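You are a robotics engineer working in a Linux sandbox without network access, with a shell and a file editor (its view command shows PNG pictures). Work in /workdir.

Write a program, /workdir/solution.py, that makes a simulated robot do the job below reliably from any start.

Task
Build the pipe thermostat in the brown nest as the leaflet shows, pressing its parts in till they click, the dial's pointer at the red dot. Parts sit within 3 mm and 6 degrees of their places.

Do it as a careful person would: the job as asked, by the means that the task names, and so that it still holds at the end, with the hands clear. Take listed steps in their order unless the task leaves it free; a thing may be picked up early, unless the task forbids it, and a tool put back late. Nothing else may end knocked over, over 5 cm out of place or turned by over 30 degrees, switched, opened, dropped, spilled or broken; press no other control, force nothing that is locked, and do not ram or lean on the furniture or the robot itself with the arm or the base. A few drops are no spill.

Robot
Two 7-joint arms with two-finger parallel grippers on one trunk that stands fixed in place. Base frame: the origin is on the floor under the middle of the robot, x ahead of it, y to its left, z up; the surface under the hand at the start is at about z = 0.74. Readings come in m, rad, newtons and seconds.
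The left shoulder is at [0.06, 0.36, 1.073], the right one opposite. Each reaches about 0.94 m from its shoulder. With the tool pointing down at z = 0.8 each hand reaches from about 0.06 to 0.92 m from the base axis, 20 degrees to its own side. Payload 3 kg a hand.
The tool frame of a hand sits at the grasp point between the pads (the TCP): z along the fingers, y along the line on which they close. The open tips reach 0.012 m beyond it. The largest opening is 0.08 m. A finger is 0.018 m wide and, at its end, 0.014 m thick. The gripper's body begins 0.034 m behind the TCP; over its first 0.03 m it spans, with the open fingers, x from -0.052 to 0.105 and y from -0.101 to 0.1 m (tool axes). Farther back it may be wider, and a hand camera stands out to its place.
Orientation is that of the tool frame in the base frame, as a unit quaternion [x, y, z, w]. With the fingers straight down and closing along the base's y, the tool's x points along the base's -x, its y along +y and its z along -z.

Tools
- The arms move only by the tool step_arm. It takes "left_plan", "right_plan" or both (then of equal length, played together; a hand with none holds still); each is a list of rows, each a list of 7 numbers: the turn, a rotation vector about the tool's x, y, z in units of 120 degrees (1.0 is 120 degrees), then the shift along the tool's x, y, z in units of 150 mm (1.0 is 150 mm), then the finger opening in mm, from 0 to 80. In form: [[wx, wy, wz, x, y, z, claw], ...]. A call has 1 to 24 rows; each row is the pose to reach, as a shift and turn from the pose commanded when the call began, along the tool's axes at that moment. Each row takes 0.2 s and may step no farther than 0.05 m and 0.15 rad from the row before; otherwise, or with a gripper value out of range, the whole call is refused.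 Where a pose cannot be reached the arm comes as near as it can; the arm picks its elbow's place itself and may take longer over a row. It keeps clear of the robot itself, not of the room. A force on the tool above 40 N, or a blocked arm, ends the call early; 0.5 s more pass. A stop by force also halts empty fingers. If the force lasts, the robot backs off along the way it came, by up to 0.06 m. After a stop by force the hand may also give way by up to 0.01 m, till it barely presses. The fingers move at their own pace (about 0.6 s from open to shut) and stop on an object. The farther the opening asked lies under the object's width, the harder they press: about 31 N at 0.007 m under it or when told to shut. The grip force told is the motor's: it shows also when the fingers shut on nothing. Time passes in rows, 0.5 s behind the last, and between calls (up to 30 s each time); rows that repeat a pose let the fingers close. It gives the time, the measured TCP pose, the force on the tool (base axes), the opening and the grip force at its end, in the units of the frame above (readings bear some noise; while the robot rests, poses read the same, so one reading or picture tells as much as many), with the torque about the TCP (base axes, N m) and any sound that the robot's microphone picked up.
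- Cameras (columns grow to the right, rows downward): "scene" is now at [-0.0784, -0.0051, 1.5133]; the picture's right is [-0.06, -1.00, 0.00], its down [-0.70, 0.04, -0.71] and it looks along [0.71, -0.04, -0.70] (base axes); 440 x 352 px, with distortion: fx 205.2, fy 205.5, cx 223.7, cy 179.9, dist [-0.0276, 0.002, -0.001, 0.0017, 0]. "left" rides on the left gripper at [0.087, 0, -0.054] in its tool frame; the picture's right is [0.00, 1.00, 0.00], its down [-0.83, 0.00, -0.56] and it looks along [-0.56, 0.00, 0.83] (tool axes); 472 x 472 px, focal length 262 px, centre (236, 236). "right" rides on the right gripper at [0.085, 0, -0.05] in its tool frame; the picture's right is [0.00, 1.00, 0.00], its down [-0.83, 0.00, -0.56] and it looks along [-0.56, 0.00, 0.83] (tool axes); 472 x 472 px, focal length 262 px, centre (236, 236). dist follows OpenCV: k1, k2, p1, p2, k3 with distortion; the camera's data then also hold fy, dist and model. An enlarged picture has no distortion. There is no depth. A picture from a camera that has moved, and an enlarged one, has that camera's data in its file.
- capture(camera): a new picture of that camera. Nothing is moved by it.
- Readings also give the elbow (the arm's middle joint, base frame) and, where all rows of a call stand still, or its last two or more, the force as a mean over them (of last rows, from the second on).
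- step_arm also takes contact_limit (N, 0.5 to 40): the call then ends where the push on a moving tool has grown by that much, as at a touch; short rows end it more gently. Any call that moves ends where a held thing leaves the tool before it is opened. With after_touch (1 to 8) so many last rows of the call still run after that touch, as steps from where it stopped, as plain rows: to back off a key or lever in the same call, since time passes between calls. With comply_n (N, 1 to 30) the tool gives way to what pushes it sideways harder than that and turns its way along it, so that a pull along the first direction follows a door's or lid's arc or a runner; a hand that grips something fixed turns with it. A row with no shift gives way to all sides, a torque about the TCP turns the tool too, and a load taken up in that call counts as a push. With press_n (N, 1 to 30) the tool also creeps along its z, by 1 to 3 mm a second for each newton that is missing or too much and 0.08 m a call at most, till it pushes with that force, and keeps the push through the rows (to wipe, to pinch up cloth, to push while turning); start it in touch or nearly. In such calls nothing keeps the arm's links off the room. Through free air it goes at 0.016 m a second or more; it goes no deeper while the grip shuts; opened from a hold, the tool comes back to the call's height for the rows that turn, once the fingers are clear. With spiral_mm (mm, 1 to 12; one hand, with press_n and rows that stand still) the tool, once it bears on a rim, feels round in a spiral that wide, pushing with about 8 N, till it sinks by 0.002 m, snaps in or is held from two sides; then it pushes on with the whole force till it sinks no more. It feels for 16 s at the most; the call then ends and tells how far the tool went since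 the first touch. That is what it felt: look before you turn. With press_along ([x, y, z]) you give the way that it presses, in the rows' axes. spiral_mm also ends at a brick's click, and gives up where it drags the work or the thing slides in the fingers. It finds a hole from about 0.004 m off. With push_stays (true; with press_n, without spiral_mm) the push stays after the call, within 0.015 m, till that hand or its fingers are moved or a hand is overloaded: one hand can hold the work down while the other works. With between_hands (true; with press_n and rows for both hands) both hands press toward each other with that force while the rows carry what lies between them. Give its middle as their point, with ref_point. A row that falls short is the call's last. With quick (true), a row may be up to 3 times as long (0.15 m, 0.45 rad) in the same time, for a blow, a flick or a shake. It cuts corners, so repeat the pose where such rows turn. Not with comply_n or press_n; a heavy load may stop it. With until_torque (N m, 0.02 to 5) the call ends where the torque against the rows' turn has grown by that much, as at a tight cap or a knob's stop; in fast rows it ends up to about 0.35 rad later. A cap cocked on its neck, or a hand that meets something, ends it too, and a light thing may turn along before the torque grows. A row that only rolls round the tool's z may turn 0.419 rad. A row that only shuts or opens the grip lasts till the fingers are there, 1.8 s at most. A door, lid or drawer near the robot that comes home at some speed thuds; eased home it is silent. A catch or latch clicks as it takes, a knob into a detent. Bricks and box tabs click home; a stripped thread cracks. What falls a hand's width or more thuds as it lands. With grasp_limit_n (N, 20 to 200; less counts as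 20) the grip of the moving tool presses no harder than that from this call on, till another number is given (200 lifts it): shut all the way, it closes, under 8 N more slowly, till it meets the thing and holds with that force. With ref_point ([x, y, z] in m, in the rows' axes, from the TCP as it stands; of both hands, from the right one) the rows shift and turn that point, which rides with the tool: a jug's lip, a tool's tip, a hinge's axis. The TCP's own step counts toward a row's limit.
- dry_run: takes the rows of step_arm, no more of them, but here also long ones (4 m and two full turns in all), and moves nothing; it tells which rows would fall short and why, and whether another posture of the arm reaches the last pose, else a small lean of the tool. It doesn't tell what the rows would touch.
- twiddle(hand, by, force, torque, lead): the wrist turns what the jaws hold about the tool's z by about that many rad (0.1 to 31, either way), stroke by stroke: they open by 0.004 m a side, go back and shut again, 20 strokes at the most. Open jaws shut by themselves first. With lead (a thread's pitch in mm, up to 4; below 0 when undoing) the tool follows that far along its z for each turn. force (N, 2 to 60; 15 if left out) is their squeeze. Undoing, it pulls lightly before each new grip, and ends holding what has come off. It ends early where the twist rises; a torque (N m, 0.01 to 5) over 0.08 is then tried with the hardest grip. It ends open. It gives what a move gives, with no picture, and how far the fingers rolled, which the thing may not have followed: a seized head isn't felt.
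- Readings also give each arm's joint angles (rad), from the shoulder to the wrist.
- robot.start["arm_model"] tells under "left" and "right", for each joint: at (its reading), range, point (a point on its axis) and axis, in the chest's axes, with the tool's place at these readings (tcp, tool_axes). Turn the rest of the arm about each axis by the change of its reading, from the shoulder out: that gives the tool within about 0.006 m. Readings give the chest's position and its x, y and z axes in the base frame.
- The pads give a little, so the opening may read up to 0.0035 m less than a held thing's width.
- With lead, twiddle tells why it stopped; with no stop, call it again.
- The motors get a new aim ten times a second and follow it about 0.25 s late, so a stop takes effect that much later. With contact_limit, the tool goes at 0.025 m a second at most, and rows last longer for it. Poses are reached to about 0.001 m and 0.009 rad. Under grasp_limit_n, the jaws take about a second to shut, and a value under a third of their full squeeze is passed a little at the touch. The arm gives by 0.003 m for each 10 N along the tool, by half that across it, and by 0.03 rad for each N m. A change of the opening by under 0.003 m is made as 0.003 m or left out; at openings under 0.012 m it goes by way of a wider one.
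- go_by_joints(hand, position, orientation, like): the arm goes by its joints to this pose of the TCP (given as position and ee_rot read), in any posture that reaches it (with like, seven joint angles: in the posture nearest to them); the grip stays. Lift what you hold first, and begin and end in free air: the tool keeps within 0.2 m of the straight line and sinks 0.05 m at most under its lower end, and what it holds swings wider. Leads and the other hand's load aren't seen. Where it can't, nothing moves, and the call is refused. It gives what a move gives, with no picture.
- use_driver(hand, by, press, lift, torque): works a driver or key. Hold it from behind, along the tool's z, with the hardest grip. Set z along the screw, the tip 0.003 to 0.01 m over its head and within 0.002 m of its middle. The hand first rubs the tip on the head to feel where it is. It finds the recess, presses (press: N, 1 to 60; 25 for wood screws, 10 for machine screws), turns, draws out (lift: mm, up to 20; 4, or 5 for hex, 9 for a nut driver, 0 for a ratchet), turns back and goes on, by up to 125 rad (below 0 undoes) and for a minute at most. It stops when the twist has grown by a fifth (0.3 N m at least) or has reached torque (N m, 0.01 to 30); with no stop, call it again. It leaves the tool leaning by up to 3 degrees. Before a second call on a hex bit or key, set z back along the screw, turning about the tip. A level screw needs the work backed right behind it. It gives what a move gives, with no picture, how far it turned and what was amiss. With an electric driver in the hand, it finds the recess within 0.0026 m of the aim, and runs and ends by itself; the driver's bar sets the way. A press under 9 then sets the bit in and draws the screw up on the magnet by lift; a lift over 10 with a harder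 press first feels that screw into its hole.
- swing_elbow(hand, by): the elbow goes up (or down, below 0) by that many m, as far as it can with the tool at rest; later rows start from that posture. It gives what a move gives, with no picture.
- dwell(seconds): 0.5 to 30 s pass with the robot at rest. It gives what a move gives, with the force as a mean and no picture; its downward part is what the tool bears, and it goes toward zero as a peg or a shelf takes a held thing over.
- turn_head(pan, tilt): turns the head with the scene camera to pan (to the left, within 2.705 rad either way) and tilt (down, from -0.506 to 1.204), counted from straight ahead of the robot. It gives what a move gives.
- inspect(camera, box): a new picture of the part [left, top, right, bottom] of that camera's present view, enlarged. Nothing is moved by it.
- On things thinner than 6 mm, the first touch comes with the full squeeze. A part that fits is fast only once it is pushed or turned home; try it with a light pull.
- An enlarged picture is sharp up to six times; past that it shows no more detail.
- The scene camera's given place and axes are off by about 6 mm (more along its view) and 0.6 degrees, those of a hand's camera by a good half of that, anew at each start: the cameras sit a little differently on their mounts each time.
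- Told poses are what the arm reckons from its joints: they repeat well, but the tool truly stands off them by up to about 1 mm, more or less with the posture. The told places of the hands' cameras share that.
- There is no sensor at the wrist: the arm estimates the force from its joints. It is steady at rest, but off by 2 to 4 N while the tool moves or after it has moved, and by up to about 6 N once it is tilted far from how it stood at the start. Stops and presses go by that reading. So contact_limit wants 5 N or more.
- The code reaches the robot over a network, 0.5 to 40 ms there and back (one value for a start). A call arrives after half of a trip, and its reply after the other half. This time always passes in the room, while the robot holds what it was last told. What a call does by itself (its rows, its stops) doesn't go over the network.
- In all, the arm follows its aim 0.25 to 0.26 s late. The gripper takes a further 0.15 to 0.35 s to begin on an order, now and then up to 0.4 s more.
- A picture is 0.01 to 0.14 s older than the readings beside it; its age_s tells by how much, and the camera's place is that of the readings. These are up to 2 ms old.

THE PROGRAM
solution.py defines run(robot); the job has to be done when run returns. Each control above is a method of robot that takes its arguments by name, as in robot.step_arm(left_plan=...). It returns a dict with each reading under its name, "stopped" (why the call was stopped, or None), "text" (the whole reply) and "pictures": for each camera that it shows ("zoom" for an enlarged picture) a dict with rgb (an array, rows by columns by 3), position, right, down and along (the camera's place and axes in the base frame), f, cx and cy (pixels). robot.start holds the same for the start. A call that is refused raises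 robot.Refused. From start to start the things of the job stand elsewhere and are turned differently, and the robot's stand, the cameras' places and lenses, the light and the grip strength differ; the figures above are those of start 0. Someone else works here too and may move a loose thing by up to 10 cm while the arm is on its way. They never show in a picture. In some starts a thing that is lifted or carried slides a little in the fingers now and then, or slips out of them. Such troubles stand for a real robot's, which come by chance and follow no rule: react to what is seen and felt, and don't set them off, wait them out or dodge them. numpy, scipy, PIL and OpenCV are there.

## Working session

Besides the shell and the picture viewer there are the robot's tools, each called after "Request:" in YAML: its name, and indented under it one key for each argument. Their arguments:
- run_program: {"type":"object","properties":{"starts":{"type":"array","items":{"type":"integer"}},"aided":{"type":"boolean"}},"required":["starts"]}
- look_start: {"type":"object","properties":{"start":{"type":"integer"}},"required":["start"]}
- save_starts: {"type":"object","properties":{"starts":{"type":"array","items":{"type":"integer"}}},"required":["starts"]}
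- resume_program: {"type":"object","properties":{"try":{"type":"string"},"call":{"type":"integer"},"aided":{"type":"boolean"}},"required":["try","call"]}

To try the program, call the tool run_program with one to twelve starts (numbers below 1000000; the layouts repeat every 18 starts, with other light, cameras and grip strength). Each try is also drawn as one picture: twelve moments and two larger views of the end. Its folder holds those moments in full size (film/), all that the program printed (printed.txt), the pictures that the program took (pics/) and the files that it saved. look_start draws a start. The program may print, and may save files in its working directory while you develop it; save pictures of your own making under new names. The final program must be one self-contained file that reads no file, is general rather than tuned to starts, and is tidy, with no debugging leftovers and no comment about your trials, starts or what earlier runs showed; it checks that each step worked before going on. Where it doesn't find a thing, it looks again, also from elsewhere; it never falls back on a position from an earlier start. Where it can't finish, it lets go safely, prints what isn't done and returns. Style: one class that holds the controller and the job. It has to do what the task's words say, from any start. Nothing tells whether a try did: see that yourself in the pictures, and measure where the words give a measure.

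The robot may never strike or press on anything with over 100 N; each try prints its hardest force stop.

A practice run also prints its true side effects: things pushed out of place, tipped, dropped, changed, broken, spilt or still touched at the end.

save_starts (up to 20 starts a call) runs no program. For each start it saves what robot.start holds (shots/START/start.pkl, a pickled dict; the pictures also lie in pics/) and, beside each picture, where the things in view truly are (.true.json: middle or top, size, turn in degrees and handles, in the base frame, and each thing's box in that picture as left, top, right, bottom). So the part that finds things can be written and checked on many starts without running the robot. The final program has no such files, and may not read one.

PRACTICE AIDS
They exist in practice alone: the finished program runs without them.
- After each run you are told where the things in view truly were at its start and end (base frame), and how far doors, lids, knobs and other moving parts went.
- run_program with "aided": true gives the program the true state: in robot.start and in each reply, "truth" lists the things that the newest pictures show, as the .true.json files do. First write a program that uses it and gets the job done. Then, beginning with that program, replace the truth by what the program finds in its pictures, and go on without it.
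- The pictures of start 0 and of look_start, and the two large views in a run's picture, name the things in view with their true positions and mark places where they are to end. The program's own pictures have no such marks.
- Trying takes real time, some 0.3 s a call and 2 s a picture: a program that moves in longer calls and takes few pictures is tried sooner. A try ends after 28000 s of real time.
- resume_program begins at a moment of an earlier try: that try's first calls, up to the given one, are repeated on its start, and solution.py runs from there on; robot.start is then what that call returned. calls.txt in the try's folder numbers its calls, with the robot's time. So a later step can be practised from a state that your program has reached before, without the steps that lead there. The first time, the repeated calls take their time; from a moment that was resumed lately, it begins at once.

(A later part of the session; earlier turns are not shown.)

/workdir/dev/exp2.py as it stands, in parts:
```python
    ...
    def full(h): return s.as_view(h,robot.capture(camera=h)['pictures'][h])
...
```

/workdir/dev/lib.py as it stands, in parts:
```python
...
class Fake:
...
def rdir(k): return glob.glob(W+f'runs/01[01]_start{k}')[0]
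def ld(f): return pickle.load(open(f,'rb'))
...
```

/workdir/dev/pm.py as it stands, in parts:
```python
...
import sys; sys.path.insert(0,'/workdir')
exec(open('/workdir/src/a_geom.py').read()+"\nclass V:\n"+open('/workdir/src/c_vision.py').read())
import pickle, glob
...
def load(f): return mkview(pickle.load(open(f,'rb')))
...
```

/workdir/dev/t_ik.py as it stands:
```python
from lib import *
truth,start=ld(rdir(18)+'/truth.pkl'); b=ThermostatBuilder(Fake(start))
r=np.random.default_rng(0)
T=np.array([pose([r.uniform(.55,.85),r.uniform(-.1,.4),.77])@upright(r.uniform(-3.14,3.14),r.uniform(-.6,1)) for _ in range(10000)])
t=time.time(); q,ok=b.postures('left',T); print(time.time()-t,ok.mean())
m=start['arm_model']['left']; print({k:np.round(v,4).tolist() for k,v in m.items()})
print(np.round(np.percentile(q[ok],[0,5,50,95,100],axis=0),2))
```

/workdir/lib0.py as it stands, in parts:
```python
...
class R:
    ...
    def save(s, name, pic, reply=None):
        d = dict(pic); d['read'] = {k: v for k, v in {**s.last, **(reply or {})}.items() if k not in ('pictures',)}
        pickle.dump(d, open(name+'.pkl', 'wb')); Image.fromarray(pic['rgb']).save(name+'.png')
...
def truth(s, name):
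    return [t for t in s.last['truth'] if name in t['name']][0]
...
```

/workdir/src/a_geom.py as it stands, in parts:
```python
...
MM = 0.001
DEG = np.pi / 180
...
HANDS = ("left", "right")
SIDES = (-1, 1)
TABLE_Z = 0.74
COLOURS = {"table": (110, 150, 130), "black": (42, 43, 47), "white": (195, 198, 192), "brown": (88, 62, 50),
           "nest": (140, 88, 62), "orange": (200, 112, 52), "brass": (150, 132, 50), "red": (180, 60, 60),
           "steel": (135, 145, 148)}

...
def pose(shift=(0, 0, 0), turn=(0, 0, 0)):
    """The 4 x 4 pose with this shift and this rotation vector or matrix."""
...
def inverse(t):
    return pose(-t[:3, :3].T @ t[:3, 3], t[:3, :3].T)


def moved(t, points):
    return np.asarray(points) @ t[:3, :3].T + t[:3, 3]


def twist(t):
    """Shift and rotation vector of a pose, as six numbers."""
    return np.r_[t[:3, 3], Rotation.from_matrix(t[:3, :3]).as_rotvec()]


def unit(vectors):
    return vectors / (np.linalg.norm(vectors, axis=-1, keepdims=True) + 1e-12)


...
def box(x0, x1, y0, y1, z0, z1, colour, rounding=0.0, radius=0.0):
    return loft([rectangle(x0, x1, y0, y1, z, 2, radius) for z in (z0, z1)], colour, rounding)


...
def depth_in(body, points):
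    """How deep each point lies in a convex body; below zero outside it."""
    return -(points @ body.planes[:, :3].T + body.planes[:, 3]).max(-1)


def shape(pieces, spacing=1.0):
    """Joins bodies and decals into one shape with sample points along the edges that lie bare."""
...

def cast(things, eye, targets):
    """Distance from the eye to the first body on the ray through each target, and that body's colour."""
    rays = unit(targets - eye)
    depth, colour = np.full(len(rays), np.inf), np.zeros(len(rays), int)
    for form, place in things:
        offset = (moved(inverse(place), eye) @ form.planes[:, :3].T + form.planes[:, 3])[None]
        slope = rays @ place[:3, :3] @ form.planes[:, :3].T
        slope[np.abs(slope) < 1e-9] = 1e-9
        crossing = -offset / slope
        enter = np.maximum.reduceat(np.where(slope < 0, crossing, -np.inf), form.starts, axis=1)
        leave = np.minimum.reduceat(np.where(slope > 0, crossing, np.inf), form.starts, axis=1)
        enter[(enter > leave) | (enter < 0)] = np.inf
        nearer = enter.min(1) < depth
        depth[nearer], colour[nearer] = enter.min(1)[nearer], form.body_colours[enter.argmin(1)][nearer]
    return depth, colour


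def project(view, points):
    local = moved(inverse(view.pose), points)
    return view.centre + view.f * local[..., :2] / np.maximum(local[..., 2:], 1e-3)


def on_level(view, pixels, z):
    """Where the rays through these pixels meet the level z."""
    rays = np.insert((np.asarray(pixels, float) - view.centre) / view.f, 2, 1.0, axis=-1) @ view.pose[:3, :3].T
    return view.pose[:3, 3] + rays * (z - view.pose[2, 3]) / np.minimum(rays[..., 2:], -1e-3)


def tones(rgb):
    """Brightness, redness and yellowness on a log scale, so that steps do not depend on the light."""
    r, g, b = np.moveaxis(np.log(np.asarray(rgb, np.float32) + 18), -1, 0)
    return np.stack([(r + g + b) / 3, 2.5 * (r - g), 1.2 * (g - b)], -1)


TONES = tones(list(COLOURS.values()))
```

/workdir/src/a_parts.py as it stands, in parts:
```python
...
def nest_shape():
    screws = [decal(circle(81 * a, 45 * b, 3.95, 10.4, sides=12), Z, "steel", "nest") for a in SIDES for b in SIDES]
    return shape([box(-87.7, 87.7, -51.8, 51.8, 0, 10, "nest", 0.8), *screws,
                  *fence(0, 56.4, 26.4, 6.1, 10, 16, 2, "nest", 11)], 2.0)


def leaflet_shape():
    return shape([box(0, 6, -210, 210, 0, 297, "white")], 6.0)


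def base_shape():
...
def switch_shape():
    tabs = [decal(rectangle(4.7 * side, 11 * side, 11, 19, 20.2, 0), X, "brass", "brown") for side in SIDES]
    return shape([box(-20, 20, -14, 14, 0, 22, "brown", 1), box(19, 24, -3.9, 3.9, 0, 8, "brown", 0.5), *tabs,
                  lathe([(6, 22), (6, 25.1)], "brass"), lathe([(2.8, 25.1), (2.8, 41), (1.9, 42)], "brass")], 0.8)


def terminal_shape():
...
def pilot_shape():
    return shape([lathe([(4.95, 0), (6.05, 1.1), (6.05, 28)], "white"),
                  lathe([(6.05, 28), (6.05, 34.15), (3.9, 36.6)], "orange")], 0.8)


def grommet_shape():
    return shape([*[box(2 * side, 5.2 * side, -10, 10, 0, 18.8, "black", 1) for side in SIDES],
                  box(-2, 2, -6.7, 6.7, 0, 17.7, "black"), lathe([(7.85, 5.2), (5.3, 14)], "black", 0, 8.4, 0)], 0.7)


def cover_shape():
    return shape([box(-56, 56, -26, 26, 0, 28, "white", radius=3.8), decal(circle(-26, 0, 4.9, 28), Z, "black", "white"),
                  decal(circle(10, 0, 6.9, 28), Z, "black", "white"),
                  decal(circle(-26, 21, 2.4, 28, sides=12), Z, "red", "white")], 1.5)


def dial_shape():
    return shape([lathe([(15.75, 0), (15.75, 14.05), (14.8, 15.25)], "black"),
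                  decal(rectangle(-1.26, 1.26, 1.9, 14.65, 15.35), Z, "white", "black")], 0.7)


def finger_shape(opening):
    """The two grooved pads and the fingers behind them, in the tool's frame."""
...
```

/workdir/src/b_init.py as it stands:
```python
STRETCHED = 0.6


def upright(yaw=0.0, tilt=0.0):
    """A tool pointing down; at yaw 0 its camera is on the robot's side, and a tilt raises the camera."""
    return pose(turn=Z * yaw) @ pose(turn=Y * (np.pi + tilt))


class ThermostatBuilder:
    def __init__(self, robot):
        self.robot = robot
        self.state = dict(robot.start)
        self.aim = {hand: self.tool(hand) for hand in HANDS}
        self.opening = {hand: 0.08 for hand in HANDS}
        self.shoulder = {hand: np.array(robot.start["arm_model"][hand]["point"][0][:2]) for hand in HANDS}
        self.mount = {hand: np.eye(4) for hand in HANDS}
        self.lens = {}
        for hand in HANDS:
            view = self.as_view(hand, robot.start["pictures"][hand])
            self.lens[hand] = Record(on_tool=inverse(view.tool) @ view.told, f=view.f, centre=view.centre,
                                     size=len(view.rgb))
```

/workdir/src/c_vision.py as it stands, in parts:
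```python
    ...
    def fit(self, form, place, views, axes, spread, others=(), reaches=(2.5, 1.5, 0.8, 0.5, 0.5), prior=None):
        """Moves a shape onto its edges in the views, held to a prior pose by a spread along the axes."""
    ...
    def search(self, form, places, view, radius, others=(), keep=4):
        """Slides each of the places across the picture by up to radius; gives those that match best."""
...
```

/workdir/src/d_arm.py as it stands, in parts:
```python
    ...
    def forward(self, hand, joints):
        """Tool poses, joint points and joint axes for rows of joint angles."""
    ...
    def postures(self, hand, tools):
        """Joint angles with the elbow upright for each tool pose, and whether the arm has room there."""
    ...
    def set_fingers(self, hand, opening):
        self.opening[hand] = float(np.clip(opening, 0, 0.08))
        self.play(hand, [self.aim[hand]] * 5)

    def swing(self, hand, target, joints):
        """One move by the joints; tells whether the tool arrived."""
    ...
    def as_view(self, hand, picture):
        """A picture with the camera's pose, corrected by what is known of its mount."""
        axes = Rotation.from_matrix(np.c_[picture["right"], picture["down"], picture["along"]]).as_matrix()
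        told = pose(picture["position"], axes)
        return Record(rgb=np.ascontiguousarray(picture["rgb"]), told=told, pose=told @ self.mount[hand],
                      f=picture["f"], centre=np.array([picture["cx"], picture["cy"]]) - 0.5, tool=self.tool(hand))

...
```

```bash
cd /workdir/dev && sed -i 's/print({k:np.round(v,4).tolist() for k,v in m.items()})/print(m)/' t_ik.py && python t_ik.py; cat ../runs/009_start0/log.txt | cut -c1-230 | sed -n '1,14p;30,42p'
```

```text
0.5654890537261963 0.6399
{'at': [0.22881, -0.19775, 0.11798, 2.46493, 0.03037, 0.87301, 0.32341], 'range': [[-2.86234, 2.86234], [-1.72788, 1.72788], [-2.86234, 2.86234], [0.10472, 3.03687], [-2.86234, 2.86234], [-0.57596, 3.12414], [-3.64774, 2.07694]], 'point': [[0.06, 0.36, 0.0], [0.06, 0.36, 0.0], [-0.0005, 0.3741, 0.3098], [0.0756, 0.3464, 0.3259], [0.4039, 0.2331, 0.1425], [0.4039, 0.2331, 0.1425], [0.4873, 0.205, 0.0355]], 'axis': [[0.0, 0.0, -1.0], [0.2268, 0.9739, 0.0], [0.1913, -0.0445, -0.9805], [0.3377, 0.941, 0.0231], [-0.7263, 0.2449, 0.6423], [0.3194, 0.9476, -0.0001], [-0.0002, 0.0002, 1.0]], 'slides': [False, False, False, False, False, False, False], 'tcp': [0.4873, 0.2049, -0.0645], 'tool_axes': [[-1.0, 0.0016, -0.0002], [0.0016, 1.0, -0.0002], [0.0002, -0.0002, -1.0]]}
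[[-0.25  0.45  0.    0.61 -1.7   0.15 -3.55]
 [-0.05  0.55  0.    0.87 -1.1   0.27 -3.14]
 [ 0.28  0.86  0.    1.6   0.01  0.75 -0.6 ]
 [ 0.64  1.25  0.    2.18  1.12  1.44  1.68]
 [ 0.92  1.48  0.    2.4   1.7   2.01  1.98]]
1 go_by_joints {'hand': 'right', 'position': [0.42, -0.36, 1.0], 'like': [-0.0, -0.488, 0.0, 2.757, -0.0, 0.872, -0.0], 'orientation': [0.0, 1.0, 0.0, 0.0]} -> t2.0 [419.9, -360.3, 1000.2] F[-0.4, -0.5, -0.1] w80.0 g0 
2 go_by_joints {'hand': 'left', 'position': [0.62, -0.013, 0.85], 'like': [0.563, 0.586, 0.0, 1.934, -1.029, 0.317, 1.507], 'orientation': [0.0, 0.966, 0.0, 0.259]} -> t4.3 [620.1, -13.3, 849.9] F[-1.8, 0.5, -1.0] w80.0 g0 
3 inspect {'camera': 'left', 'box': [139, 155, 331, 347]}  
4 inspect {'camera': 'left', 'box': [130, 197, 222, 289]}  
5 go_by_joints {'hand': 'left', 'position': [0.42, 0.36, 1.0], 'like': [0.0, -0.488, 0.0, 2.757, 0.0, 0.873, -0.0], 'orientation': [0.0, 1.0, 0.0, 0.0]} -> t7.4 [419.6, 359.9, 1000.3] F[-0.6, -0.7, -0.2] w80.0 g0 
6 go_by_joints {'hand': 'left', 'position': [0.738, 0.209, 0.834], 'like': [0.219, 0.741, 0.0, 1.604, 0.0, 0.797, 0.446], 'orientation': [-0.113, 0.994, 0.0, 0.0]} -> t10.1 [738.2, 209.2, 834.1] F[-0.1, -0.6, -0.9] w80.0 g0 
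7 step_arm {'left_plan': '5 rows last [0.0, 0.0, 0.0, 0.0, 0.0, 0.0, 70.0]'} -> t12.0 [738.2, 209.4, 834.1] F[-0.3, -0.5, -0.7] w69.9 g0 
8 step_arm {'left_plan': '8 rows last [0.0, 0.0, 0.0, 0.0, 0.0, 80.0, 70.0]'} -> t14.2 [738.1, 209.5, 754.2] F[-1.7, 0.5, 0.8] w69.9 g0 
9 step_arm {'left_plan': '5 rows last [0.0, 0.0, 0.0, 0.0, 0.0, 0.0, 0.0]'} -> t16.1 [738.1, 209.5, 753.8] F[-1.4, 0.3, 1.1] w51.5 g31 
10 step_arm {'left_plan': '8 rows last [0.0, 0.0, 0.0, 0.0, 0.0, -80.0, 0.0]'} -> t18.2 [737.9, 209.6, 834.4] F[-0.1, -0.2, -0.6] w51.5 g31 
11 inspect {'camera': 'left', 'box': [54, 110, 416, 472]}  
12 go_by_joints {'hand': 'left', 'position': [0.55, 0.08, 1.02], 'like': [0.519, 0.101, 0.0, 2.078, 0.0, 0.962, 0.519], 'orientation': [0.0, 1.0, 0.0, 0.0]} -> t20.2 [549.3, 80.4, 1020.5] F[0.8, -0.4, -0.7] w51.5 g30 
13 step_arm {'right_plan': '23 rows last [-43.7, -43.7, -82.1, -130.0, 60.0, -50.0, 80.0]'} -> t25.3 [550.0, -299.7, 1050.8] F[-2.6, -2.6, 1.0] w80.0 g0 
14 step_arm {'right_plan': '9 rows last [-0.0, 0.0, -0.0, -139.8, 0.0, 207.3, 80.0]'} -> t27.6 [550.5, -50.2, 1049.6] F[-1.4, -3.2, 0.0] w80.0 g0 
27 step_arm {'left_plan': '5 rows last [0.0, 0.0, 0.0, 0.0, 0.0, 0.0, 70.0]'} -> t51.1 [737.6, 208.7, 754.4] F[-2.1, -0.2, 0.1] w69.6 g0 
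28 step_arm {'left_plan': '4 rows last [0.0, 0.0, 0.0, 0.0, 0.0, -79.5, 70.0]'} -> t52.4 [737.6, 208.9, 834.0] F[-2.1, -0.7, -1.4] w69.6 g0 
29 step_arm {'left_plan': '5 rows last [0.0, 0.0, 0.0, 0.0, 0.0, 0.0, 80.0]'} -> t54.4 [737.6, 208.9, 833.9] F[-1.7, -0.8, -0.9] w79.6 g0 
30 go_by_joints {'hand': 'left', 'position': [0.42, 0.36, 1.0], 'like': [0.0, -0.488, 0.0, 2.757, 0.0, 0.873, -0.0], 'orientation': [0.0, 1.0, 0.0, 0.0]} -> t57.2 [420.0, 359.9, 1000.0] F[-1.4, -0.3, -0.2] w79.6 g0 
31 go_by_joints {'hand': 'right', 'position': [0.8, -0.394, 0.847], 'like': [-0.046, 0.867, 0.0, 1.337, 0.0, 0.938, 0.355], 'orientation': [0.199, 0.98, -0.0, 0.0]} -> t60.3 [800.1, -393.6, 847.4] F[-1.6, -0.5, 0.8] w80.0 g0 
32 step_arm {'right_plan': '5 rows last [0.0, 0.0, 0.0, 0.0, 0.0, 0.0, 70.0]'} -> t62.2 [800.1, -393.7, 847.4] F[-1.6, -0.6, 0.7] w69.9 g0 
33 step_arm {'right_plan': '8 rows last [0.0, 0.0, 0.0, 0.0, 0.0, 80.0, 70.0]'} -> t64.3 [800.3, -393.7, 767.7] F[-1.1, -2.0, 1.1] w69.9 g0 
34 step_arm {'right_plan': '5 rows last [0.0, 0.0, 0.0, 0.0, 0.0, 0.0, 0.0]'} -> t66.3 [800.1, -393.8, 767.4] F[-1.1, -2.0, 0.8] w51.6 g31 
35 step_arm {'right_plan': '8 rows last [0.0, 0.0, 0.0, 0.0, 0.0, -80.0, 0.0]'} -> t68.4 [800.3, -393.9, 846.6] F[-0.1, -0.8, -0.3] w51.6 g31 
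36 inspect {'camera': 'right', 'box': [45, 96, 421, 472]}  
37 go_by_joints {'hand': 'right', 'position': [0.55, -0.08, 1.02], 'like': [0.519, 0.101, 0.0, 2.078, 0.0, 0.962, 0.519], 'orientation': [0.0, 1.0, 0.0, 0.0]} -> t70.7 [549.9, -80.0, 1020.3] F[-0.6, -1.7, -0.4] w51.6 g31 
38 step_arm {'left_plan': '23 rows last [43.7, -43.7, 82.1, -130.0, -60.0, -50.0, 80.0]'} -> t73.9 [489.3, 328.1, 1027.0] F[-1.8, -0.7, -1.5] w79.6 g0 the left forearm leant on something, up to 11 N | stopped in row 14 (left hand)
39 step_arm {'left_plan': '11 rows last [20.1, -20.2, 38.4, -211.1, -141.4, 130.4, 80.0]'} -> t74.8 [489.7, 325.2, 1027.5] F[-1.0, 0.5, -0.5] w79.6 g0 the left forearm leant on something, up to 23 N | stopped in row 2 (left hand):
```

```bash
cd /workdir && python - <<'EOF'
s=open('src/a_parts.py').read()
s=s.replace('''    return shape([box(0, 6, -210, 210, 0, 297, "white")], 6.0)''','''    return shape([box(0, 5, -210, 210, z, z + 9.9, "white") for z in np.arange(30) * 9.9], 6.0)''')
s+='''

def hand_points(width):
    """Points over the hand that opens from this width: fine ones on the fingers, coarse ones on its body."""
    def block(xs, ys, zs):
        return np.stack(np.meshgrid(xs, ys, zs), -1).reshape(-1, 3)

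    tip = [(8.8, z) for z in (-6, -3, 0, 3, 6)] + [(8.6, 8.8), (7.5, 10.6), (5.5, 11.8), (3, 12), (1, 12)]
    finger = [(x * side, y, z) for x, z in tip for side in SIDES for y in np.linspace(0.8, 14.3 + GAP / MM, 7)]
    for z, inner, outer in ((-9, 9, 18), (-13, 11, 21), (-18, 13, 24), (-24, 8, 28), (-30, 2, 28)):
        finger += list(block((-10.5, -3.5, 3.5, 10.5), np.linspace(inner, outer + GAP / MM, 4), z))
    finger = np.array(finger) + Y * width / MM / 2
    across = np.linspace(-102, 102, 21)
    body = [block((-22, -11, 0, 11, 22), across, -34), block((-29, 29), across, (-50, -70, -95)),
            block((-14, 0, 14), (-102, 102), (-50, -70, -95)), block((-52, -42, -32), (-18, -6, 6, 18), (-45, -60, -90)),
            *[block(x, (-21, -10, 0, 10, 21), z) for x, z in ((94, -48.6), (86, -54), (78, -59), (102, -61), (111, -74),
                                                               (95, -90), (64, -66), (50, -66), (38, -66))]]
    return Record(fine=np.vstack([finger, finger * (1, -1, 1)]) * MM, coarse=np.vstack(body) * MM)


def grips_of(form, holds):
    """All tool poses on a part for its holds: closing axis, width, middle, and how far the pads may sit back."""
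    angles = (np.arange(4)[:, None] * 90 + [-35, -30, -20, -10, 0, 10, 20, 30, 35, 45]).ravel() * DEG
    groups = []
    for axis, width, middle, backs in holds:
        points, poses, costs = hand_points(width * MM), [], []
        own = np.vstack([points.fine, points.coarse])
        start = unit(np.cross(axis, Z if abs(axis[2]) < 0.5 else X))
        for angle in angles:
            way = Rotation.from_rotvec(axis * angle).apply(start)
            for side in SIDES:
                for back in backs:
                    poses.append(pose((np.array(middle) - way * (back + 3)) * MM,
                                      np.c_[np.cross(side * axis, way), side * axis, way]))
                    costs.append(0.03 * back)
        poses = np.array(poses)
        cloud = carried(poses, own)
        free = np.all([depth_in(body, cloud).max(1) < -0.3 * MM for body in form.bodies], axis=0)
        groups.append(Record(width=width * MM, points=points, poses=poses[free], costs=np.array(costs)[free]))
    return groups


def part_list():
    """The parts in the leaflet's order, with their seats in the nest's frame."""
    def part(name, form, seat, ups, holds, symmetry=1):
        return Record(name=name, form=form, seat=pose(np.array(seat) * MM), holds=holds, grips=None, place=None,
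                      rests=[Rotation.align_vectors([Z], [up])[0].as_matrix() for up in ups], home=False,
                      alike=np.array([pose(turn=Z * 2 * np.pi * k / symmetry) for k in range(symmetry)]))

    spokes = [np.array([np.cos(a), np.sin(a), 0]) for a in np.arange(12) * 15 * DEG]
    near, deep = range(0, 7, 2), range(2, 13, 2)
    return [
        part("base shell", base_shape(), (0, 0, 10), [Z], [(Y, 45.4, (0, 0, 18.2), (0, 0.7, 1.4, 2.1, 2.8, 3.5))]),
        part("switch", switch_shape(), (-26, 0, 14), [Z, Y, -Y, X],
             [(Y, 28, (0, 0, 12), deep), (X, 40, (0, 0, 14), deep), (Z, 22, (-15.8, 0, 11), near)]),
        part("terminal block", terminal_shape(), (32, 0, 14), [Z, X, Y, -Z],
             [(Y, 30, (0, 0, 11), deep), (X, 18, (0, 0, 11), deep), (Z, 22, (0, 0, 11), deep)], 2),
        part("pilot light", pilot_shape(), (10, 0, 14), [Z, X],
             [(Y, 12, (0, 0, 22), deep), (Z, 36.6, (0, 0, 18.3), (4, 5, 6, 7))], 24),
        part("grommet", grommet_shape(), (51.2, 0, 19), [Z, X, Y, -Y, -Z],
             [(Y, 20, (0, 0, 9.4), deep), (X, 19.2, (4.4, 0, 8.4), near), (Z, 18.8, (0, 0, 9.4), near)]),
        part("cover", cover_shape(), (0, 0, 19), [Z], [(Y, 52, (0, 0, 16), deep)]),
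        part("dial", dial_shape(), (-26, 0, 47.5), [Z], [(axis, 31.4, (0, 0, 8), (2, 4, 6)) for axis in spokes])]
'''
open('src/a_parts.py','w').write(s)
s=open('src/a_geom.py').read()
s=s.replace('''def twist(t):''','''def carried(poses, points):
    """The points as each of many poses carries them."""
    return points @ poses[:, :3, :3].transpose(0, 2, 1) + poses[:, None, :3, 3]


def raised(t, height):
    return pose(Z * height) @ t


def twist(t):''')
s=s.replace('TABLE_Z = 0.74\n','''TABLE_Z = 0.74
MAP_CORNER, MAP_SIZE = np.array([0.2, -0.8]), (1100, 1600)  # the map of the bench has cells of 1 mm
GAP = 3 * MM  # between an open finger and the part
''')
s=s.replace('''def tones(rgb):''','''def silhouette(things, view, margin=0):
    """The pixels that these things cover in a view."""
    mask = np.zeros(view.rgb.shape[:2], np.uint8)
    for form, place in things:
        for body in form.bodies:
            pixels = np.clip(project(view, moved(place, body.corners)), -2e4, 2e4)
            cv2.fillConvexPoly(mask, cv2.convexHull(np.round(pixels).astype(np.int32)), 1)
    return widened(mask, margin) > 0


def widened(image, radius):
    return cv2.dilate(image, cv2.getStructuringElement(cv2.MORPH_ELLIPSE, (2 * int(radius) + 1,) * 2))


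def cells(points):
    """The cells of the bench's map that these points lie over."""
    index = np.clip(((points[..., :2] - MAP_CORNER) / MM + 0.5).astype(np.int32), 0, np.array(MAP_SIZE) - 1)
    return index[..., 0], index[..., 1]


def resting(form, turn, where, yaw):
    """The pose of a shape that lies on the bench, turned so, with its middle over a point."""
    place = pose(turn=Z * yaw) @ pose(turn=turn)
    middle = moved(place, form.middle)
    return pose([where[0] - middle[0], where[1] - middle[1], TABLE_Z - moved(place, form.corners)[:, 2].min()]) @ place


def tones(rgb):''')
open('src/a_geom.py','w').write(s)
EOF
cd dev && cat > t_grips.py <<'EOF'
from lib import *
t=time.time(); P=part_list(); print(time.time()-t)
for p in P:
    t=time.time(); g=grips_of(p.form,p.holds); print(p.name,[len(x.poses) for x in g],len(g[0].points.fine),len(g[0].points.coarse),round(time.time()-t,2))
g=grips_of(P[0].form,P[0].holds)[0]; print([(round(np.degrees(np.arcsin(T[2,0]))),round(c/0.03,1)) for T,c in zip(g.poses,g.costs) if T[1,1]>0])
print(np.round(P[2].rests[3],2))
EOF
python t_grips.py
```

```text
0.10643672943115234
base shell [85] 440 330 0.64
switch [480, 178, 164] 440 330 0.62
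terminal block [480, 480, 480] 440 330 0.1
pilot light [480, 320] 440 330 0.29
grommet [480, 320, 320] 440 330 0.33
cover [244] 440 330 0.07
dial [240, 240, 240, 240, 240, 240, 240, 240, 240, 240, 240, 240] 440 330 0.66
[(-60, np.float64(3.5)), (-55, np.float64(2.8)), (-55, np.float64(3.5)), (-45, np.float64(2.8)), (-45, np.float64(3.5)), (-35, np.float64(2.1)), (-35, np.float64(2.8)), (-35, np.float64(3.5)), (-30, np.float64(2.1)), (-30, np.float64(2.8)), (-30, np.float64(3.5)), (-20, np.float64(1.4)), (-20, np.float64(2.1)), (-20, np.float64(2.8)), (-20, np.float64(3.5)), (-10, np.float64(1.4)), (-10, np.float64(2.1)), (-10, np.float64(2.8)), (-10, np.float64(3.5)), (0, np.float64(0.7)), (0, np.float64(1.4)), (0, np.float64(2.1)), (0, np.float64(2.8)), (0, np.float64(3.5)), (10, np.float64(1.4)), (10, np.float64(2.1)), (10, np.float64(2.8)), (10, np.float64(3.5)), (20, np.float64(1.4)), (20, np.float64(2.1)), (20, np.float64(2.8)), (20, np.float64(3.5)), (30, np.float64(2.1)), (30, np.float64(2.8)), (30, np.float64(3.5)), (35, np.float64(2.1)), (35, np.float64(2.8)), (35, np.float64(3.5)), (45, np.float64(2.8)), (45, np.float64(3.5)), (55, np.float64(2.8)), (55, np.float64(3.5))]
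[[-1. -0. -0.]
 [ 0.  1. -0.]
 [ 0.  0. -1.]]
```

```bash
cd /workdir && python - <<'EOF'
s=open('src/a_geom.py').read()
old=s[s.index('def cast('):s.index('def project(')]
new='''def cast(things, eye, targets):
    """Distance from the eye to the first body on the ray through each target, and that body's colour."""
    rays = unit(targets - eye)
    depth, colour = np.full(len(rays), np.inf), np.zeros(len(rays), int)
    for form, place in things:
        near = np.flatnonzero(np.linalg.norm(np.cross(rays, moved(place, form.middle) - eye), axis=1) < form.radius)
        offset = (moved(inverse(place), eye) @ form.planes[:, :3].T + form.planes[:, 3])[None]
        slope = rays[near] @ place[:3, :3] @ form.planes[:, :3].T
        slope[np.abs(slope) < 1e-9] = 1e-9
        crossing = -offset / slope
        enter = np.maximum.reduceat(np.where(slope < 0, crossing, -np.inf), form.starts, axis=1)
        leave = np.minimum.reduceat(np.where(slope > 0, crossing, np.inf), form.starts, axis=1)
        enter[(enter > leave) | (enter < 0)] = np.inf
        nearer = enter.min(1) < depth[near]
        depth[near[nearer]], colour[near[nearer]] = enter.min(1)[nearer], form.body_colours[enter.argmin(1)][nearer]
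    return depth, colour


'''
s=s.replace(old,new)
s=s.replace('''TONES = tones(list(COLOURS.values()))''','''def shades(tone):
    """Sorts tones, taken relative to the table's, into table (0), dark (1), light (2) and brown (3)."""
    return np.select([tone[..., 1] < 0.3, tone[..., 1] > 0.9, tone[..., 0] > 0], [0, 3, 2], 1)


TONES = tones(list(COLOURS.values()))''')
open('src/a_geom.py','w').write(s)
s=open('src/a_parts.py').read()
old=s[s.index('def part_list'):s.index('    spokes =')]
new='''def thing(name, form, ups, seat=(0, 0, 0), holds=(), symmetry=1):
    """A thing of the job; ups are its own axes that can point up when it lies on the bench."""
    return Record(name=name, form=form, seat=pose(np.array(seat) * MM), grips=grips_of(form, holds), place=None,
                  rests=[Rotation.align_vectors([Z], [up])[0].as_matrix() for up in ups], home=False,
                  alike=np.array([pose(turn=Z * 2 * np.pi * k / symmetry) for k in range(symmetry)]))


def part_list():
    """The parts in the leaflet's order, with their seats in the nest's frame."""
'''
s=s.replace(old,new)
s=s[:s.index('    return [\n        part(')]+'''    return [
        thing("base shell", base_shape(), [Z], (0, 0, 10), [(Y, 45.4, (0, 0, 18.2), np.arange(1, 6) * 0.7)]),
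        thing("switch", switch_shape(), [Y, Z, -Y, X], (-26, 0, 14),
              [(Y, 28, (0, 0, 12), deep), (X, 40, (0, 0, 14), deep), (Z, 22, (-15.8, 0, 11), near)]),
        thing("terminal block", terminal_shape(), [X, Z, Y, -Z], (32, 0, 14),
              [(Y, 30, (0, 0, 11), deep), (X, 18, (0, 0, 11), deep), (Z, 22, (0, 0, 11), deep)], 2),
        thing("pilot light", pilot_shape(), [X, Z], (10, 0, 14),
              [(Y, 12, (0, 0, 22), deep), (Z, 36.6, (0, 0, 18.3), (4, 5, 6, 7))], 24),
        thing("grommet", grommet_shape(), [Z, X, Y, -Y, -Z], (51.2, 0, 19),
              [(Y, 20, (0, 0, 9.4), deep), (X, 19.2, (4.4, 0, 8.4), near), (Z, 18.8, (0, 0, 9.4), near)]),
        thing("cover", cover_shape(), [Z], (0, 0, 19), [(Y, 52, (0, 0, 16), deep)]),
        thing("dial", dial_shape(), [Z], (-26, 0, 47.5), [(axis, 31.4, (0, 0, 8), (2, 4, 6)) for axis in spokes])]
'''
open('src/a_parts.py','w').write(s)
s=open('src/b_init.py').read()
s+='''        self.nest = thing("nest", nest_shape(), [Z])
        self.leaflet = thing("leaflet", leaflet_shape(), [np.array([-np.sin(27 * DEG), 0, np.cos(27 * DEG)])])
        self.parts = part_list()
        self.bare = np.zeros(MAP_SIZE, bool)
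        self.unknown = np.zeros(MAP_SIZE, bool)
        self.load = None
        self.chart()
'''
open('src/b_init.py','w').write(s)
EOF
cat > src/e_world.py <<'EOF'
    # ------------------------------------------------------------------------ keeping clear

    def things(self, without=None):
        """Shapes and poses of all that is known to stand on the bench."""
        return [(known.form, known.place) for known in (self.nest, self.leaflet, *self.parts)
                if known.place is not None and known is not without]

    def fingers(self, hand):
        return finger_shape(self.width(hand)), self.tool(hand)

    def chart(self, without=None):
        """Draws the map of heights, and widens it by the room that each part of the robot needs."""
        heights = np.full(MAP_SIZE, TABLE_Z, np.float32)
        solids = [moved(place, body.corners) for form, place in self.things(without) for body in form.bodies]
        for corners in sorted(solids, key=lambda solid: solid[:, 2].max()):
            outline = cv2.convexHull(np.stack(cells(corners)[::-1], -1))
            cv2.fillConvexPoly(heights, outline, float(corners[:, 2].max()))
        heights[self.unknown & ~self.bare & (heights < TABLE_Z + 0.03)] = TABLE_Z + 0.03
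        self.wall = 0.54 if self.nest.place is None else self.nest.place[1, 3] + WALL_FROM_NEST
        heights[:, cells(Y * self.wall)[1]:] = 2.0
        self.heights = Record(plain=heights, fine=widened(heights, 1) + 0.8 * MM, coarse=widened(heights, 5) + 2.5 * MM,
                              transit=widened(heights, 14) + 12 * MM,
                              arm=cv2.dilate(heights, np.ones((111, 111), np.uint8)) + 0.06)

    @staticmethod
    def above(heights, tools, points):
        """For each tool pose, whether all of its points are over these heights."""
        free = np.zeros(len(tools), bool)
        for k in range(0, len(tools), 2000):
            at = carried(tools[k:k + 2000].astype(np.float32), points.astype(np.float32))
            free[k:k + 2000] = (at[..., 2] > heights[cells(at)]).all(1)
        return free

    def hand_clear(self, tools, points):
        free = self.above(self.heights.coarse, tools, points.coarse)
        free[free] = self.above(self.heights.fine, tools[free], points.fine)
        return free

    def arm_clear(self, hand, joints):
        tools, points, _ = self.forward(hand, joints)
        elbow, wrist, flange = points[:, 3], points[:, 4], points[:, 6]
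        links = np.stack([elbow, (elbow + wrist) / 2, wrist, flange, flange - 0.11 * tools[:, :3, 2]], 1)
        return (links[..., 2] > self.heights.arm[cells(links)]).all(1) & (links[:, :3, 1].max(1) < self.wall - 0.125)

    def travel(self, hand, target):
        """Takes the tool to a pose through free air, by the lowest way that is clear; tells whether it got there."""
        start, joints_now = self.aim[hand], np.array(self.state[hand + "_joint angles"])
        points = hand_points(self.width(hand) - 2 * GAP)
        if self.load is not None and self.load.hand == hand:
            points.fine = np.vstack([points.fine, moved(self.load.pose, self.load.part.form.points[::4])])
        for rise, back in ((0, 0), (0.03, 0), (0.03, 0.04), (0.06, 0.08), (0.1, 0.14), (0.16, 0.22)):
            stops = [pose([*(back * unit(self.shoulder[hand] - end[:2, 3])), rise]) @ end for end in (start, target)]
            stops = np.array((stops if rise else []) + [target])
            joints, reachable = self.postures(hand, stops)
            legs = list(zip([joints_now, *joints], joints))
            path = np.vstack([np.linspace(a, b, 3 + int(np.abs(b - a).max() / 0.025)) for a, b in legs])
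            tools = self.forward(hand, path)[0]
            at_end = np.min([np.abs(tools - end)[:, :3].max((1, 2)) for end in (start, target)], axis=0) < 0.04
            roomy = self.above(self.heights.transit, tools, np.vstack([points.fine, points.coarse]))
            if reachable[-1] and ((roomy | at_end & self.hand_clear(tools, points)) & self.arm_clear(hand, path)).all():
                return all(self.swing(hand, stop, posture) for stop, posture in zip(stops, joints))
        return False

    def use(self, hand):
        """Parks the other hand out of the way."""
        other = HANDS[1 - HANDS.index(hand)]
        parked = pose([0.4, self.shoulder[other][1], 1.0]) @ upright()
        if not np.allclose(self.aim[other], parked, atol=0.02):
            self.travel(other, parked)
EOF
cat > src/f_survey.py <<'EOF'
    # ----------------------------------------------------------------------- finding things

    def capture(self, hand):
        return self.as_view(hand, self.robot.capture(camera=hand)["pictures"][hand])

    def calibrate(self, hand):
        """Finds how the camera truly sits from how it sees the open pads; tells whether they showed clearly."""
        self.set_fingers(hand, 0.08)
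        form, tool = self.fingers(hand)
        view = self.capture(hand)
        guess = self.search(form, [pose(view.pose[:3, 2] * k * MM) @ tool for k in range(-17, 18, 2)], view, 0.012)
        views = [self.photograph(hand, moved(guess[0], [0, side * 0.045, 0.003]), 0.024) for side in SIDES]
        found = self.fit(form, guess[0], views, tool[:3, :3], [0.006] * 3 + [0.008] * 3,
                         reaches=(2.5, 1.5, 1, 0.6, 0.4, 0.3), prior=tool)
        if found.support > 0.55:
            self.mount[hand] = inverse(view.told) @ tool @ inverse(found.place) @ view.pose
        return found.support > 0.55

    def recognise(self, sought, view, where, radius, others):
        """The best fit of a thing that lies on the bench within radius of a point."""
        best = Record(place=None, support=0.0)
        for turn in sought.rests:
            yaws = np.arange(0, 360 / len(sought.alike) if abs(turn[2, 2]) > 0.9 else 360, 10) * DEG
            places = [resting(sought.form, turn, where, yaw) for yaw in yaws]
            for place in self.search(sought.form, places, view, radius, others, keep=3):
                found = self.fit(sought.form, place, [view], np.eye(3), LYING, others)
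                if found.seen > 20 and found.support > best.support:
                    best = found
        return best

    def find_leaflet(self, view, others):
        form, turn = self.leaflet.form, self.leaflet.rests[0]
        places = [resting(form, turn, (1.0, 0.05), yaw * DEG) for yaw in range(-36, 37, 2)]
        fits = [self.fit(form, place, [view], np.eye(3), (0.02, 0.02, 0.002, 0.002, 0.002, 0.1), others, (12, 8, 5, 3))
                for place in self.search(form, places, view, 0.16, others, keep=2)]
        for found in sorted(fits, key=lambda item: item.support):
            if found.support > 0.3:
                self.leaflet.place = found.place

    def label_side(self, view, place):
        """The nest's pose, turned so that its label is on its own -y side."""
        strip = np.array([(x, -42, 10) for x in range(-30, 31)]) * MM
        ways = [place, place @ pose(turn=Z * np.pi)]
        strips = [cv2.remap(view.rgb, project(view, moved(way, strip))[None].astype(np.float32), None, cv2.INTER_LINEAR)
                  for way in ways]
        return ways[int(np.argmax([pixels[..., 2].mean() for pixels in strips]))]

    def name_blob(self, hand, view, blob, shade, hidden):
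        """Looks closely at a patch that is not the bench; tells whether it showed a thing that was missing."""
        pixels = np.argwhere(blob)[:, ::-1]
        ground = on_level(view, pixels, TABLE_Z + 0.01)
        where = (ground.min(0) + ground.max(0)) / 2
        radius = np.linalg.norm(ground - where, axis=1).max()
        cell = (moved(inverse(view.pose), where)[2] / view.f) ** 2
        likely = []
        for sought in (self.nest, *self.parts):
            size = np.sort(sought.form.high - sought.form.low)
            own = shades(TONES[sought.form.body_colours[0]] - TONES[0])
            if sought.place is None and (shade[blob] == own).sum() * cell > 0.3 * size[0] * size[1] \
                    and 0.55 * sought.form.radius < radius < sought.form.radius + 0.06:
                likely.append(sought)
        if not likely:
            return False
        close = self.photograph(hand, where, radius + 0.015)
        others = [self.fingers(hand), *self.things()]
        fits = [self.recognise(sought, close, where, max(radius - 0.7 * sought.form.radius, 0) + 0.008, others)
                for sought in likely]
        sought, found = max(zip(likely, fits), key=lambda pair: pair[1].support)
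        if found.support < 0.55:
            return False
        covered = silhouette([(sought.form, found.place)], view)
        if hidden[covered].mean() > 0.06 or (shade[covered] > 0).mean() < 0.75:
            return False
        sought.place = self.label_side(close, found.place) if sought is self.nest else found.place
        return True

    def scan(self, hand):
        """Takes a wide picture; names what it shows, and notes which cells of the bench are bare."""
        view = self.capture(hand)
        fingers = self.fingers(hand)
        size = self.lens[hand].size
        hidden = silhouette([fingers], view, 5) | ~np.pad(np.ones((size - 30, size - 8), bool), ((4, 26), (4, 4)))
        ground = on_level(view, np.moveaxis(np.mgrid[:size, :size][::-1], 0, -1), TABLE_Z)
        tone = tones(cv2.GaussianBlur(view.rgb, (0, 0), 0.6))
        tone -= np.median(tone[~hidden & (np.abs(ground[..., 0] - 0.72) < 0.12) & (np.abs(ground[..., 1]) < 0.5)], axis=0)
        shade = shades(tone)
        bare = (shade == 0) & ~hidden
        lit = cv2.erode((bare & (tone[..., 0] > -0.35) & (ground[..., 0] < 1.1)).astype(np.uint8), np.ones((3, 3)))
        bench = cv2.fillConvexPoly(np.zeros_like(lit), cv2.convexHull(cv2.findNonZero(lit)), 1) > 0
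        if self.leaflet.place is None:
            self.find_leaflet(view, [fingers])
        for part in self.parts:
            if part.place is not None and not part.home:
                covered = silhouette([(part.form, part.place)], view)
                if (covered & bare).sum() > 0.4 * covered.sum():
                    part.place = None
        tried = hidden | ~bench
        while True:
            strange = ~bare & ~tried & ~silhouette(self.things(), view, 2)
            strange = cv2.morphologyEx(strange.astype(np.uint8), cv2.MORPH_OPEN, np.ones((3, 3)))
            count, labels, stats, _ = cv2.connectedComponentsWithStats(strange)
            if count < 2 or stats[1:, 4].max() < 25:
                break
            blob = labels == 1 + stats[1:, 4].argmax()
            if not self.name_blob(hand, view, blob, shade, hidden):
                tried |= blob
        known = silhouette(self.things(), view, 3)
        grid = np.moveaxis(np.mgrid[:MAP_SIZE[0], :MAP_SIZE[1]], 0, -1) * MM + MAP_CORNER
        pixels = project(view, np.insert(grid, 2, TABLE_Z, axis=-1)).astype(np.float32)
        for cells_so_far, mask in ((self.bare, bare & bench), (self.unknown, bench & ~bare & ~hidden & ~known)):
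            cells_so_far |= cv2.remap(mask.astype(np.uint8), pixels, None, cv2.INTER_NEAREST) > 0
        self.chart()
EOF
python - <<'EOF'
s=open('/workdir/src/b_init.py').read()
s=s.replace('STRETCHED = 0.6\n','''STRETCHED = 0.6
WALL_FROM_NEST = 0.555
LYING = (0.005, 0.005, 0.001, 0.004, 0.004, 0.2)
''')
open('/workdir/src/b_init.py','w').write(s)
EOF
cat > dev/t_scan.py <<'EOF'
from lib import *
M=ld('mounts.pkl')
class Off(ThermostatBuilder):
    def capture(s,h): return s.cur
    def fingers(s,h): return finger_shape(0.08),s.cur.tool
    def photograph(s,h,point,radius):
        v=s.cur; half=int(np.clip(v.f*radius/moved(inverse(v.pose),point)[2],39,236)); u,w=np.clip(project(v,point),half,472-half).astype(int)
        k=min(472/(2*half),3); im=cv2.resize(v.rgb[w-half:w+half,u-half:u+half],(int(2*half*k),)*2,interpolation=cv2.INTER_CUBIC); k=len(im)/(2*half); s.n+=1
        return Record(rgb=im,pose=v.pose,f=v.f*k,centre=(v.centre+.5-[u-half,w-half])*k-.5)
res={}
for k in map(int,sys.argv[1:]):
    d=rdir(k); truth,start=ld(d+'/truth.pkl'); t=time.time(); b=Off(Fake(start)); b.n=0
    for sv,h in (('sv3','left'),('sv1','left'),('sv2','left'),('sv0','right')):
        w=ld(f'{d}/{sv}.pkl'); w.pose=w.told@M[k,h]; b.cur=w; b.scan(h)
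    line=f'{k} {time.time()-t:.0f}s z{b.n}'
    for p in (b.nest,b.leaflet):
        line+=f' {p.name} '+('None' if p.place is None else '%s %.0f'%(np.round(p.place[:2,3],3),np.degrees(np.arctan2(-p.place[0,1],p.place[1,1]))))
    for p in b.parts:
        tr=[x for n,x in truth.items() if p.name in n]
        if p.place is None: line+=f' {p.name[:4]}:NONE'
        else: line+=' %s:%s/%d'%(p.name[:4],'%.1f'%(1000*np.linalg.norm(moved(p.place,p.form.middle)-tr[0]['centre'])) if tr else '?',int(np.argmax([r[2]@p.place[2,:3] for r in p.rests])))
    print(line,flush=True)
    pickle.dump(([p.place for p in (b.nest,b.leaflet,*b.parts)],b.bare,b.unknown),open(f'/tmp/world{k}.pkl','wb'))
    im=np.dstack([np.clip((b.heights.plain-.74)*3000,0,255),b.bare*90,(b.unknown&~b.bare)*255]).astype('u1')[300:900,200:1400][::-1,::-1]
    Image.fromarray(im).save(f'../view/w{k}.png')
EOF
cd dev && python t_scan.py 18 19 23
```

```text
18 36s z30 nest [ 0.77  -0.016] -90 leaflet [0.891 0.017] -18 base:2.2/0 swit:NONE term:3.3/3 pilo:0.7/0 grom:NONE cove:1.0/0 dial:1.0/0
19 35s z24 nest [0.771 0.084] -90 leaflet [0.928 0.016] 7 base:1.0/0 swit:1.1/0 term:2.6/0 pilo:2.9/0 grom:NONE cove:1.7/0 dial:NONE
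23 52s z42 nest [0.77  0.085] -90 leaflet [0.929 0.116] -5 base:NONE swit:NONE term:1.8/0 pilo:1.6/0 grom:NONE cove:2.0/0 dial:4.5/0
```

```bash
cd /workdir/dev && python - <<'EOF'
s=open('t_scan.py').read()
s=s.replace("res={}","""    def recognise(s,sought,view,where,radius,others):
        t=time.time(); r=ThermostatBuilder.recognise(s,sought,view,where,radius,others)
        if os.environ.get('V'): print('   ',sought.name,np.round(where,3),round(radius,3),'%.2f'%r.support,'%.1fs'%(time.time()-t))
        return r
res={}""")
open('t_scan.py','w').write(s)
EOF
V=1 OMP_NUM_THREADS=1 python -m cProfile -s tottime t_scan.py 18 | head -75 | cut -c1-170
```

```text
    nest [ 0.767 -0.015  0.75 ] 0.041 0.72 0.4s
    base shell [ 0.767 -0.015  0.75 ] 0.066 0.45 0.8s
    base shell [0.732 0.207 0.75 ] 0.025 0.71 0.6s
    switch [0.732 0.207 0.75 ] 0.049 0.19 1.0s
    grommet [0.732 0.207 0.75 ] 0.06 0.35 0.9s
    dial [0.732 0.207 0.75 ] 0.056 0.25 0.2s
    switch [0.859 0.356 0.75 ] 0.028 0.53 1.1s
    pilot light [0.859 0.356 0.75 ] 0.037 0.30 0.2s
    grommet [0.859 0.356 0.75 ] 0.039 0.53 1.1s
    dial [0.859 0.356 0.75 ] 0.035 0.29 0.2s
    terminal block [ 0.641 -0.036  0.75 ] 0.015 0.78 0.7s
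    pilot light [ 0.641 -0.036  0.75 ] 0.016 0.39 0.2s
    pilot light [ 0.579 -0.018  0.75 ] 0.014 0.86 0.2s
    grommet [ 0.735 -0.226  0.75 ] 0.017 0.38 1.1s
    dial [ 0.735 -0.226  0.75 ] 0.012 0.74 0.2s
    grommet [0.528 0.193 0.75 ] 0.011 0.32 0.9s
    dial [0.528 0.193 0.75 ] 0.008 0.14 0.2s
    grommet [ 0.662 -0.15   0.75 ] 0.01 0.80 1.2s
    dial [ 0.662 -0.15   0.75 ] 0.008 0.28 0.2s
    grommet [ 0.736 -0.227  0.75 ] 0.016 0.35 1.2s
    dial [ 0.736 -0.227  0.75 ] 0.011 0.86 0.2s
    grommet [ 0.662 -0.15   0.75 ] 0.009 0.83 1.2s
    grommet [0.836 0.335 0.75 ] 0.011 0.43 1.1s
    dial [0.836 0.335 0.75 ] 0.008 0.12 0.2s
    cover [0.44  0.218 0.75 ] 0.065 0.24 0.2s
    switch [0.856 0.353 0.75 ] 0.017 0.46 1.1s
    grommet [0.856 0.353 0.75 ] 0.028 0.51 1.1s
    dial [0.856 0.353 0.75 ] 0.024 0.29 0.2s
    grommet [0.502 0.092 0.75 ] 0.012 0.02 0.9s
    dial [0.502 0.092 0.75 ] 0.008 0.01 0.2s
    grommet [0.445 0.068 0.75 ] 0.008 0.02 0.9s
    grommet [0.532 0.073 0.75 ] 0.008 0.20 0.9s
    grommet [ 0.439 -0.244  0.75 ] 0.069 0.30 0.9s
    dial [ 0.439 -0.244  0.75 ] 0.064 0.16 0.2s
    grommet [ 0.806 -0.396  0.75 ] 0.066 0.27 1.1s
    cover [ 0.806 -0.396  0.75 ] 0.034 0.90 0.2s
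    dial [ 0.806 -0.396  0.75 ] 0.061 0.20 0.2s
    switch [ 0.734 -0.633  0.75 ] 0.054 0.58 1.1s
    grommet [ 0.734 -0.633  0.75 ] 0.066 0.43 1.2s
    dial [ 0.734 -0.633  0.75 ] 0.061 0.33 0.2s
    grommet [ 0.407 -0.444  0.75 ] 0.02 0.02 0.9s
    dial [ 0.407 -0.444  0.75 ] 0.015 0.01 0.2s
    grommet [ 0.735 -0.224  0.75 ] 0.014 0.46 1.2s
    dial [ 0.735 -0.224  0.75 ] 0.009 0.83 0.2s
    grommet [ 0.532 -0.527  0.75 ] 0.018 0.21 1.0s
    grommet [ 0.51  -0.551  0.75 ] 0.015 0.01 1.0s
    grommet [ 0.465 -0.461  0.75 ] 0.016 0.01 1.0s
    grommet [ 0.661 -0.15   0.75 ] 0.009 0.97 1.1s
    grommet [ 0.462 -0.563  0.75 ] 0.01 0.02 0.9s
    grommet [ 0.433 -0.452  0.75 ] 0.008 0.01 0.9s
    grommet [ 0.399 -0.417  0.75 ] 0.008 0.01 0.9s
    grommet [ 0.52 -0.6   0.75] 0.008 0.08 1.0s
    grommet [ 0.417 -0.575  0.75 ] 0.008 0.01 0.9s
18 43s z30 nest [ 0.77  -0.016] -90 leaflet [0.891 0.017] -18 base:2.2/0 swit:NONE term:3.3/3 pilo:0.7/0 grom:NONE cove:1.0/0 dial:1.0/0
         25313211 function calls (25292301 primitive calls) in 43.615 seconds

   Ordered by: internal time

   ncalls  tottime  percall  cumtime  percall filename:lineno(function)
      176    6.417    0.036   25.955    0.147 <string>:536(search)
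    17604    5.698    0.000   19.693    0.001 <string>:179(cast)
   706388    5.530    0.000    5.530    0.000 {method 'reduce' of 'numpy.ufunc' objects}
   253456    4.325    0.000    4.325    0.000 {method 'reduceat' of 'numpy.ufunc' objects}
   152217    1.745    0.000    5.499    0.000 numeric.py:1556(cross)
     8802    1.409    0.000   25.044    0.003 <string>:449(visible_edges)
   944729    1.368    0.000    2.159    0.000 numeric.py:1420(normalize_axis_tuple)
   378463    1.335    0.000    1.377    0.000 <string>:41(moved)
   466976    0.926    0.000    3.472    0.000 numeric.py:1482(moveaxis)
   268137    0.898    0.000    2.909    0.000 _linalg.py:2623(norm)
    10897    0.830    0.000    2.369    0.000 <string>:143(depth_in)
    11405    0.685    0.000    2.121    0.000 <string>:435(edge_points)
   220369    0.675    0.000    1.521    0.000 <string>:37(inverse)
   272356    0.642    0.000    1.293    0.000 <string>:28(pose)
    53196    0.633    0.000    1.525    0.000 <string>:197(project)
   660766    0.627    0.000    0.627    0.000 {built-in method builtins.round}
```

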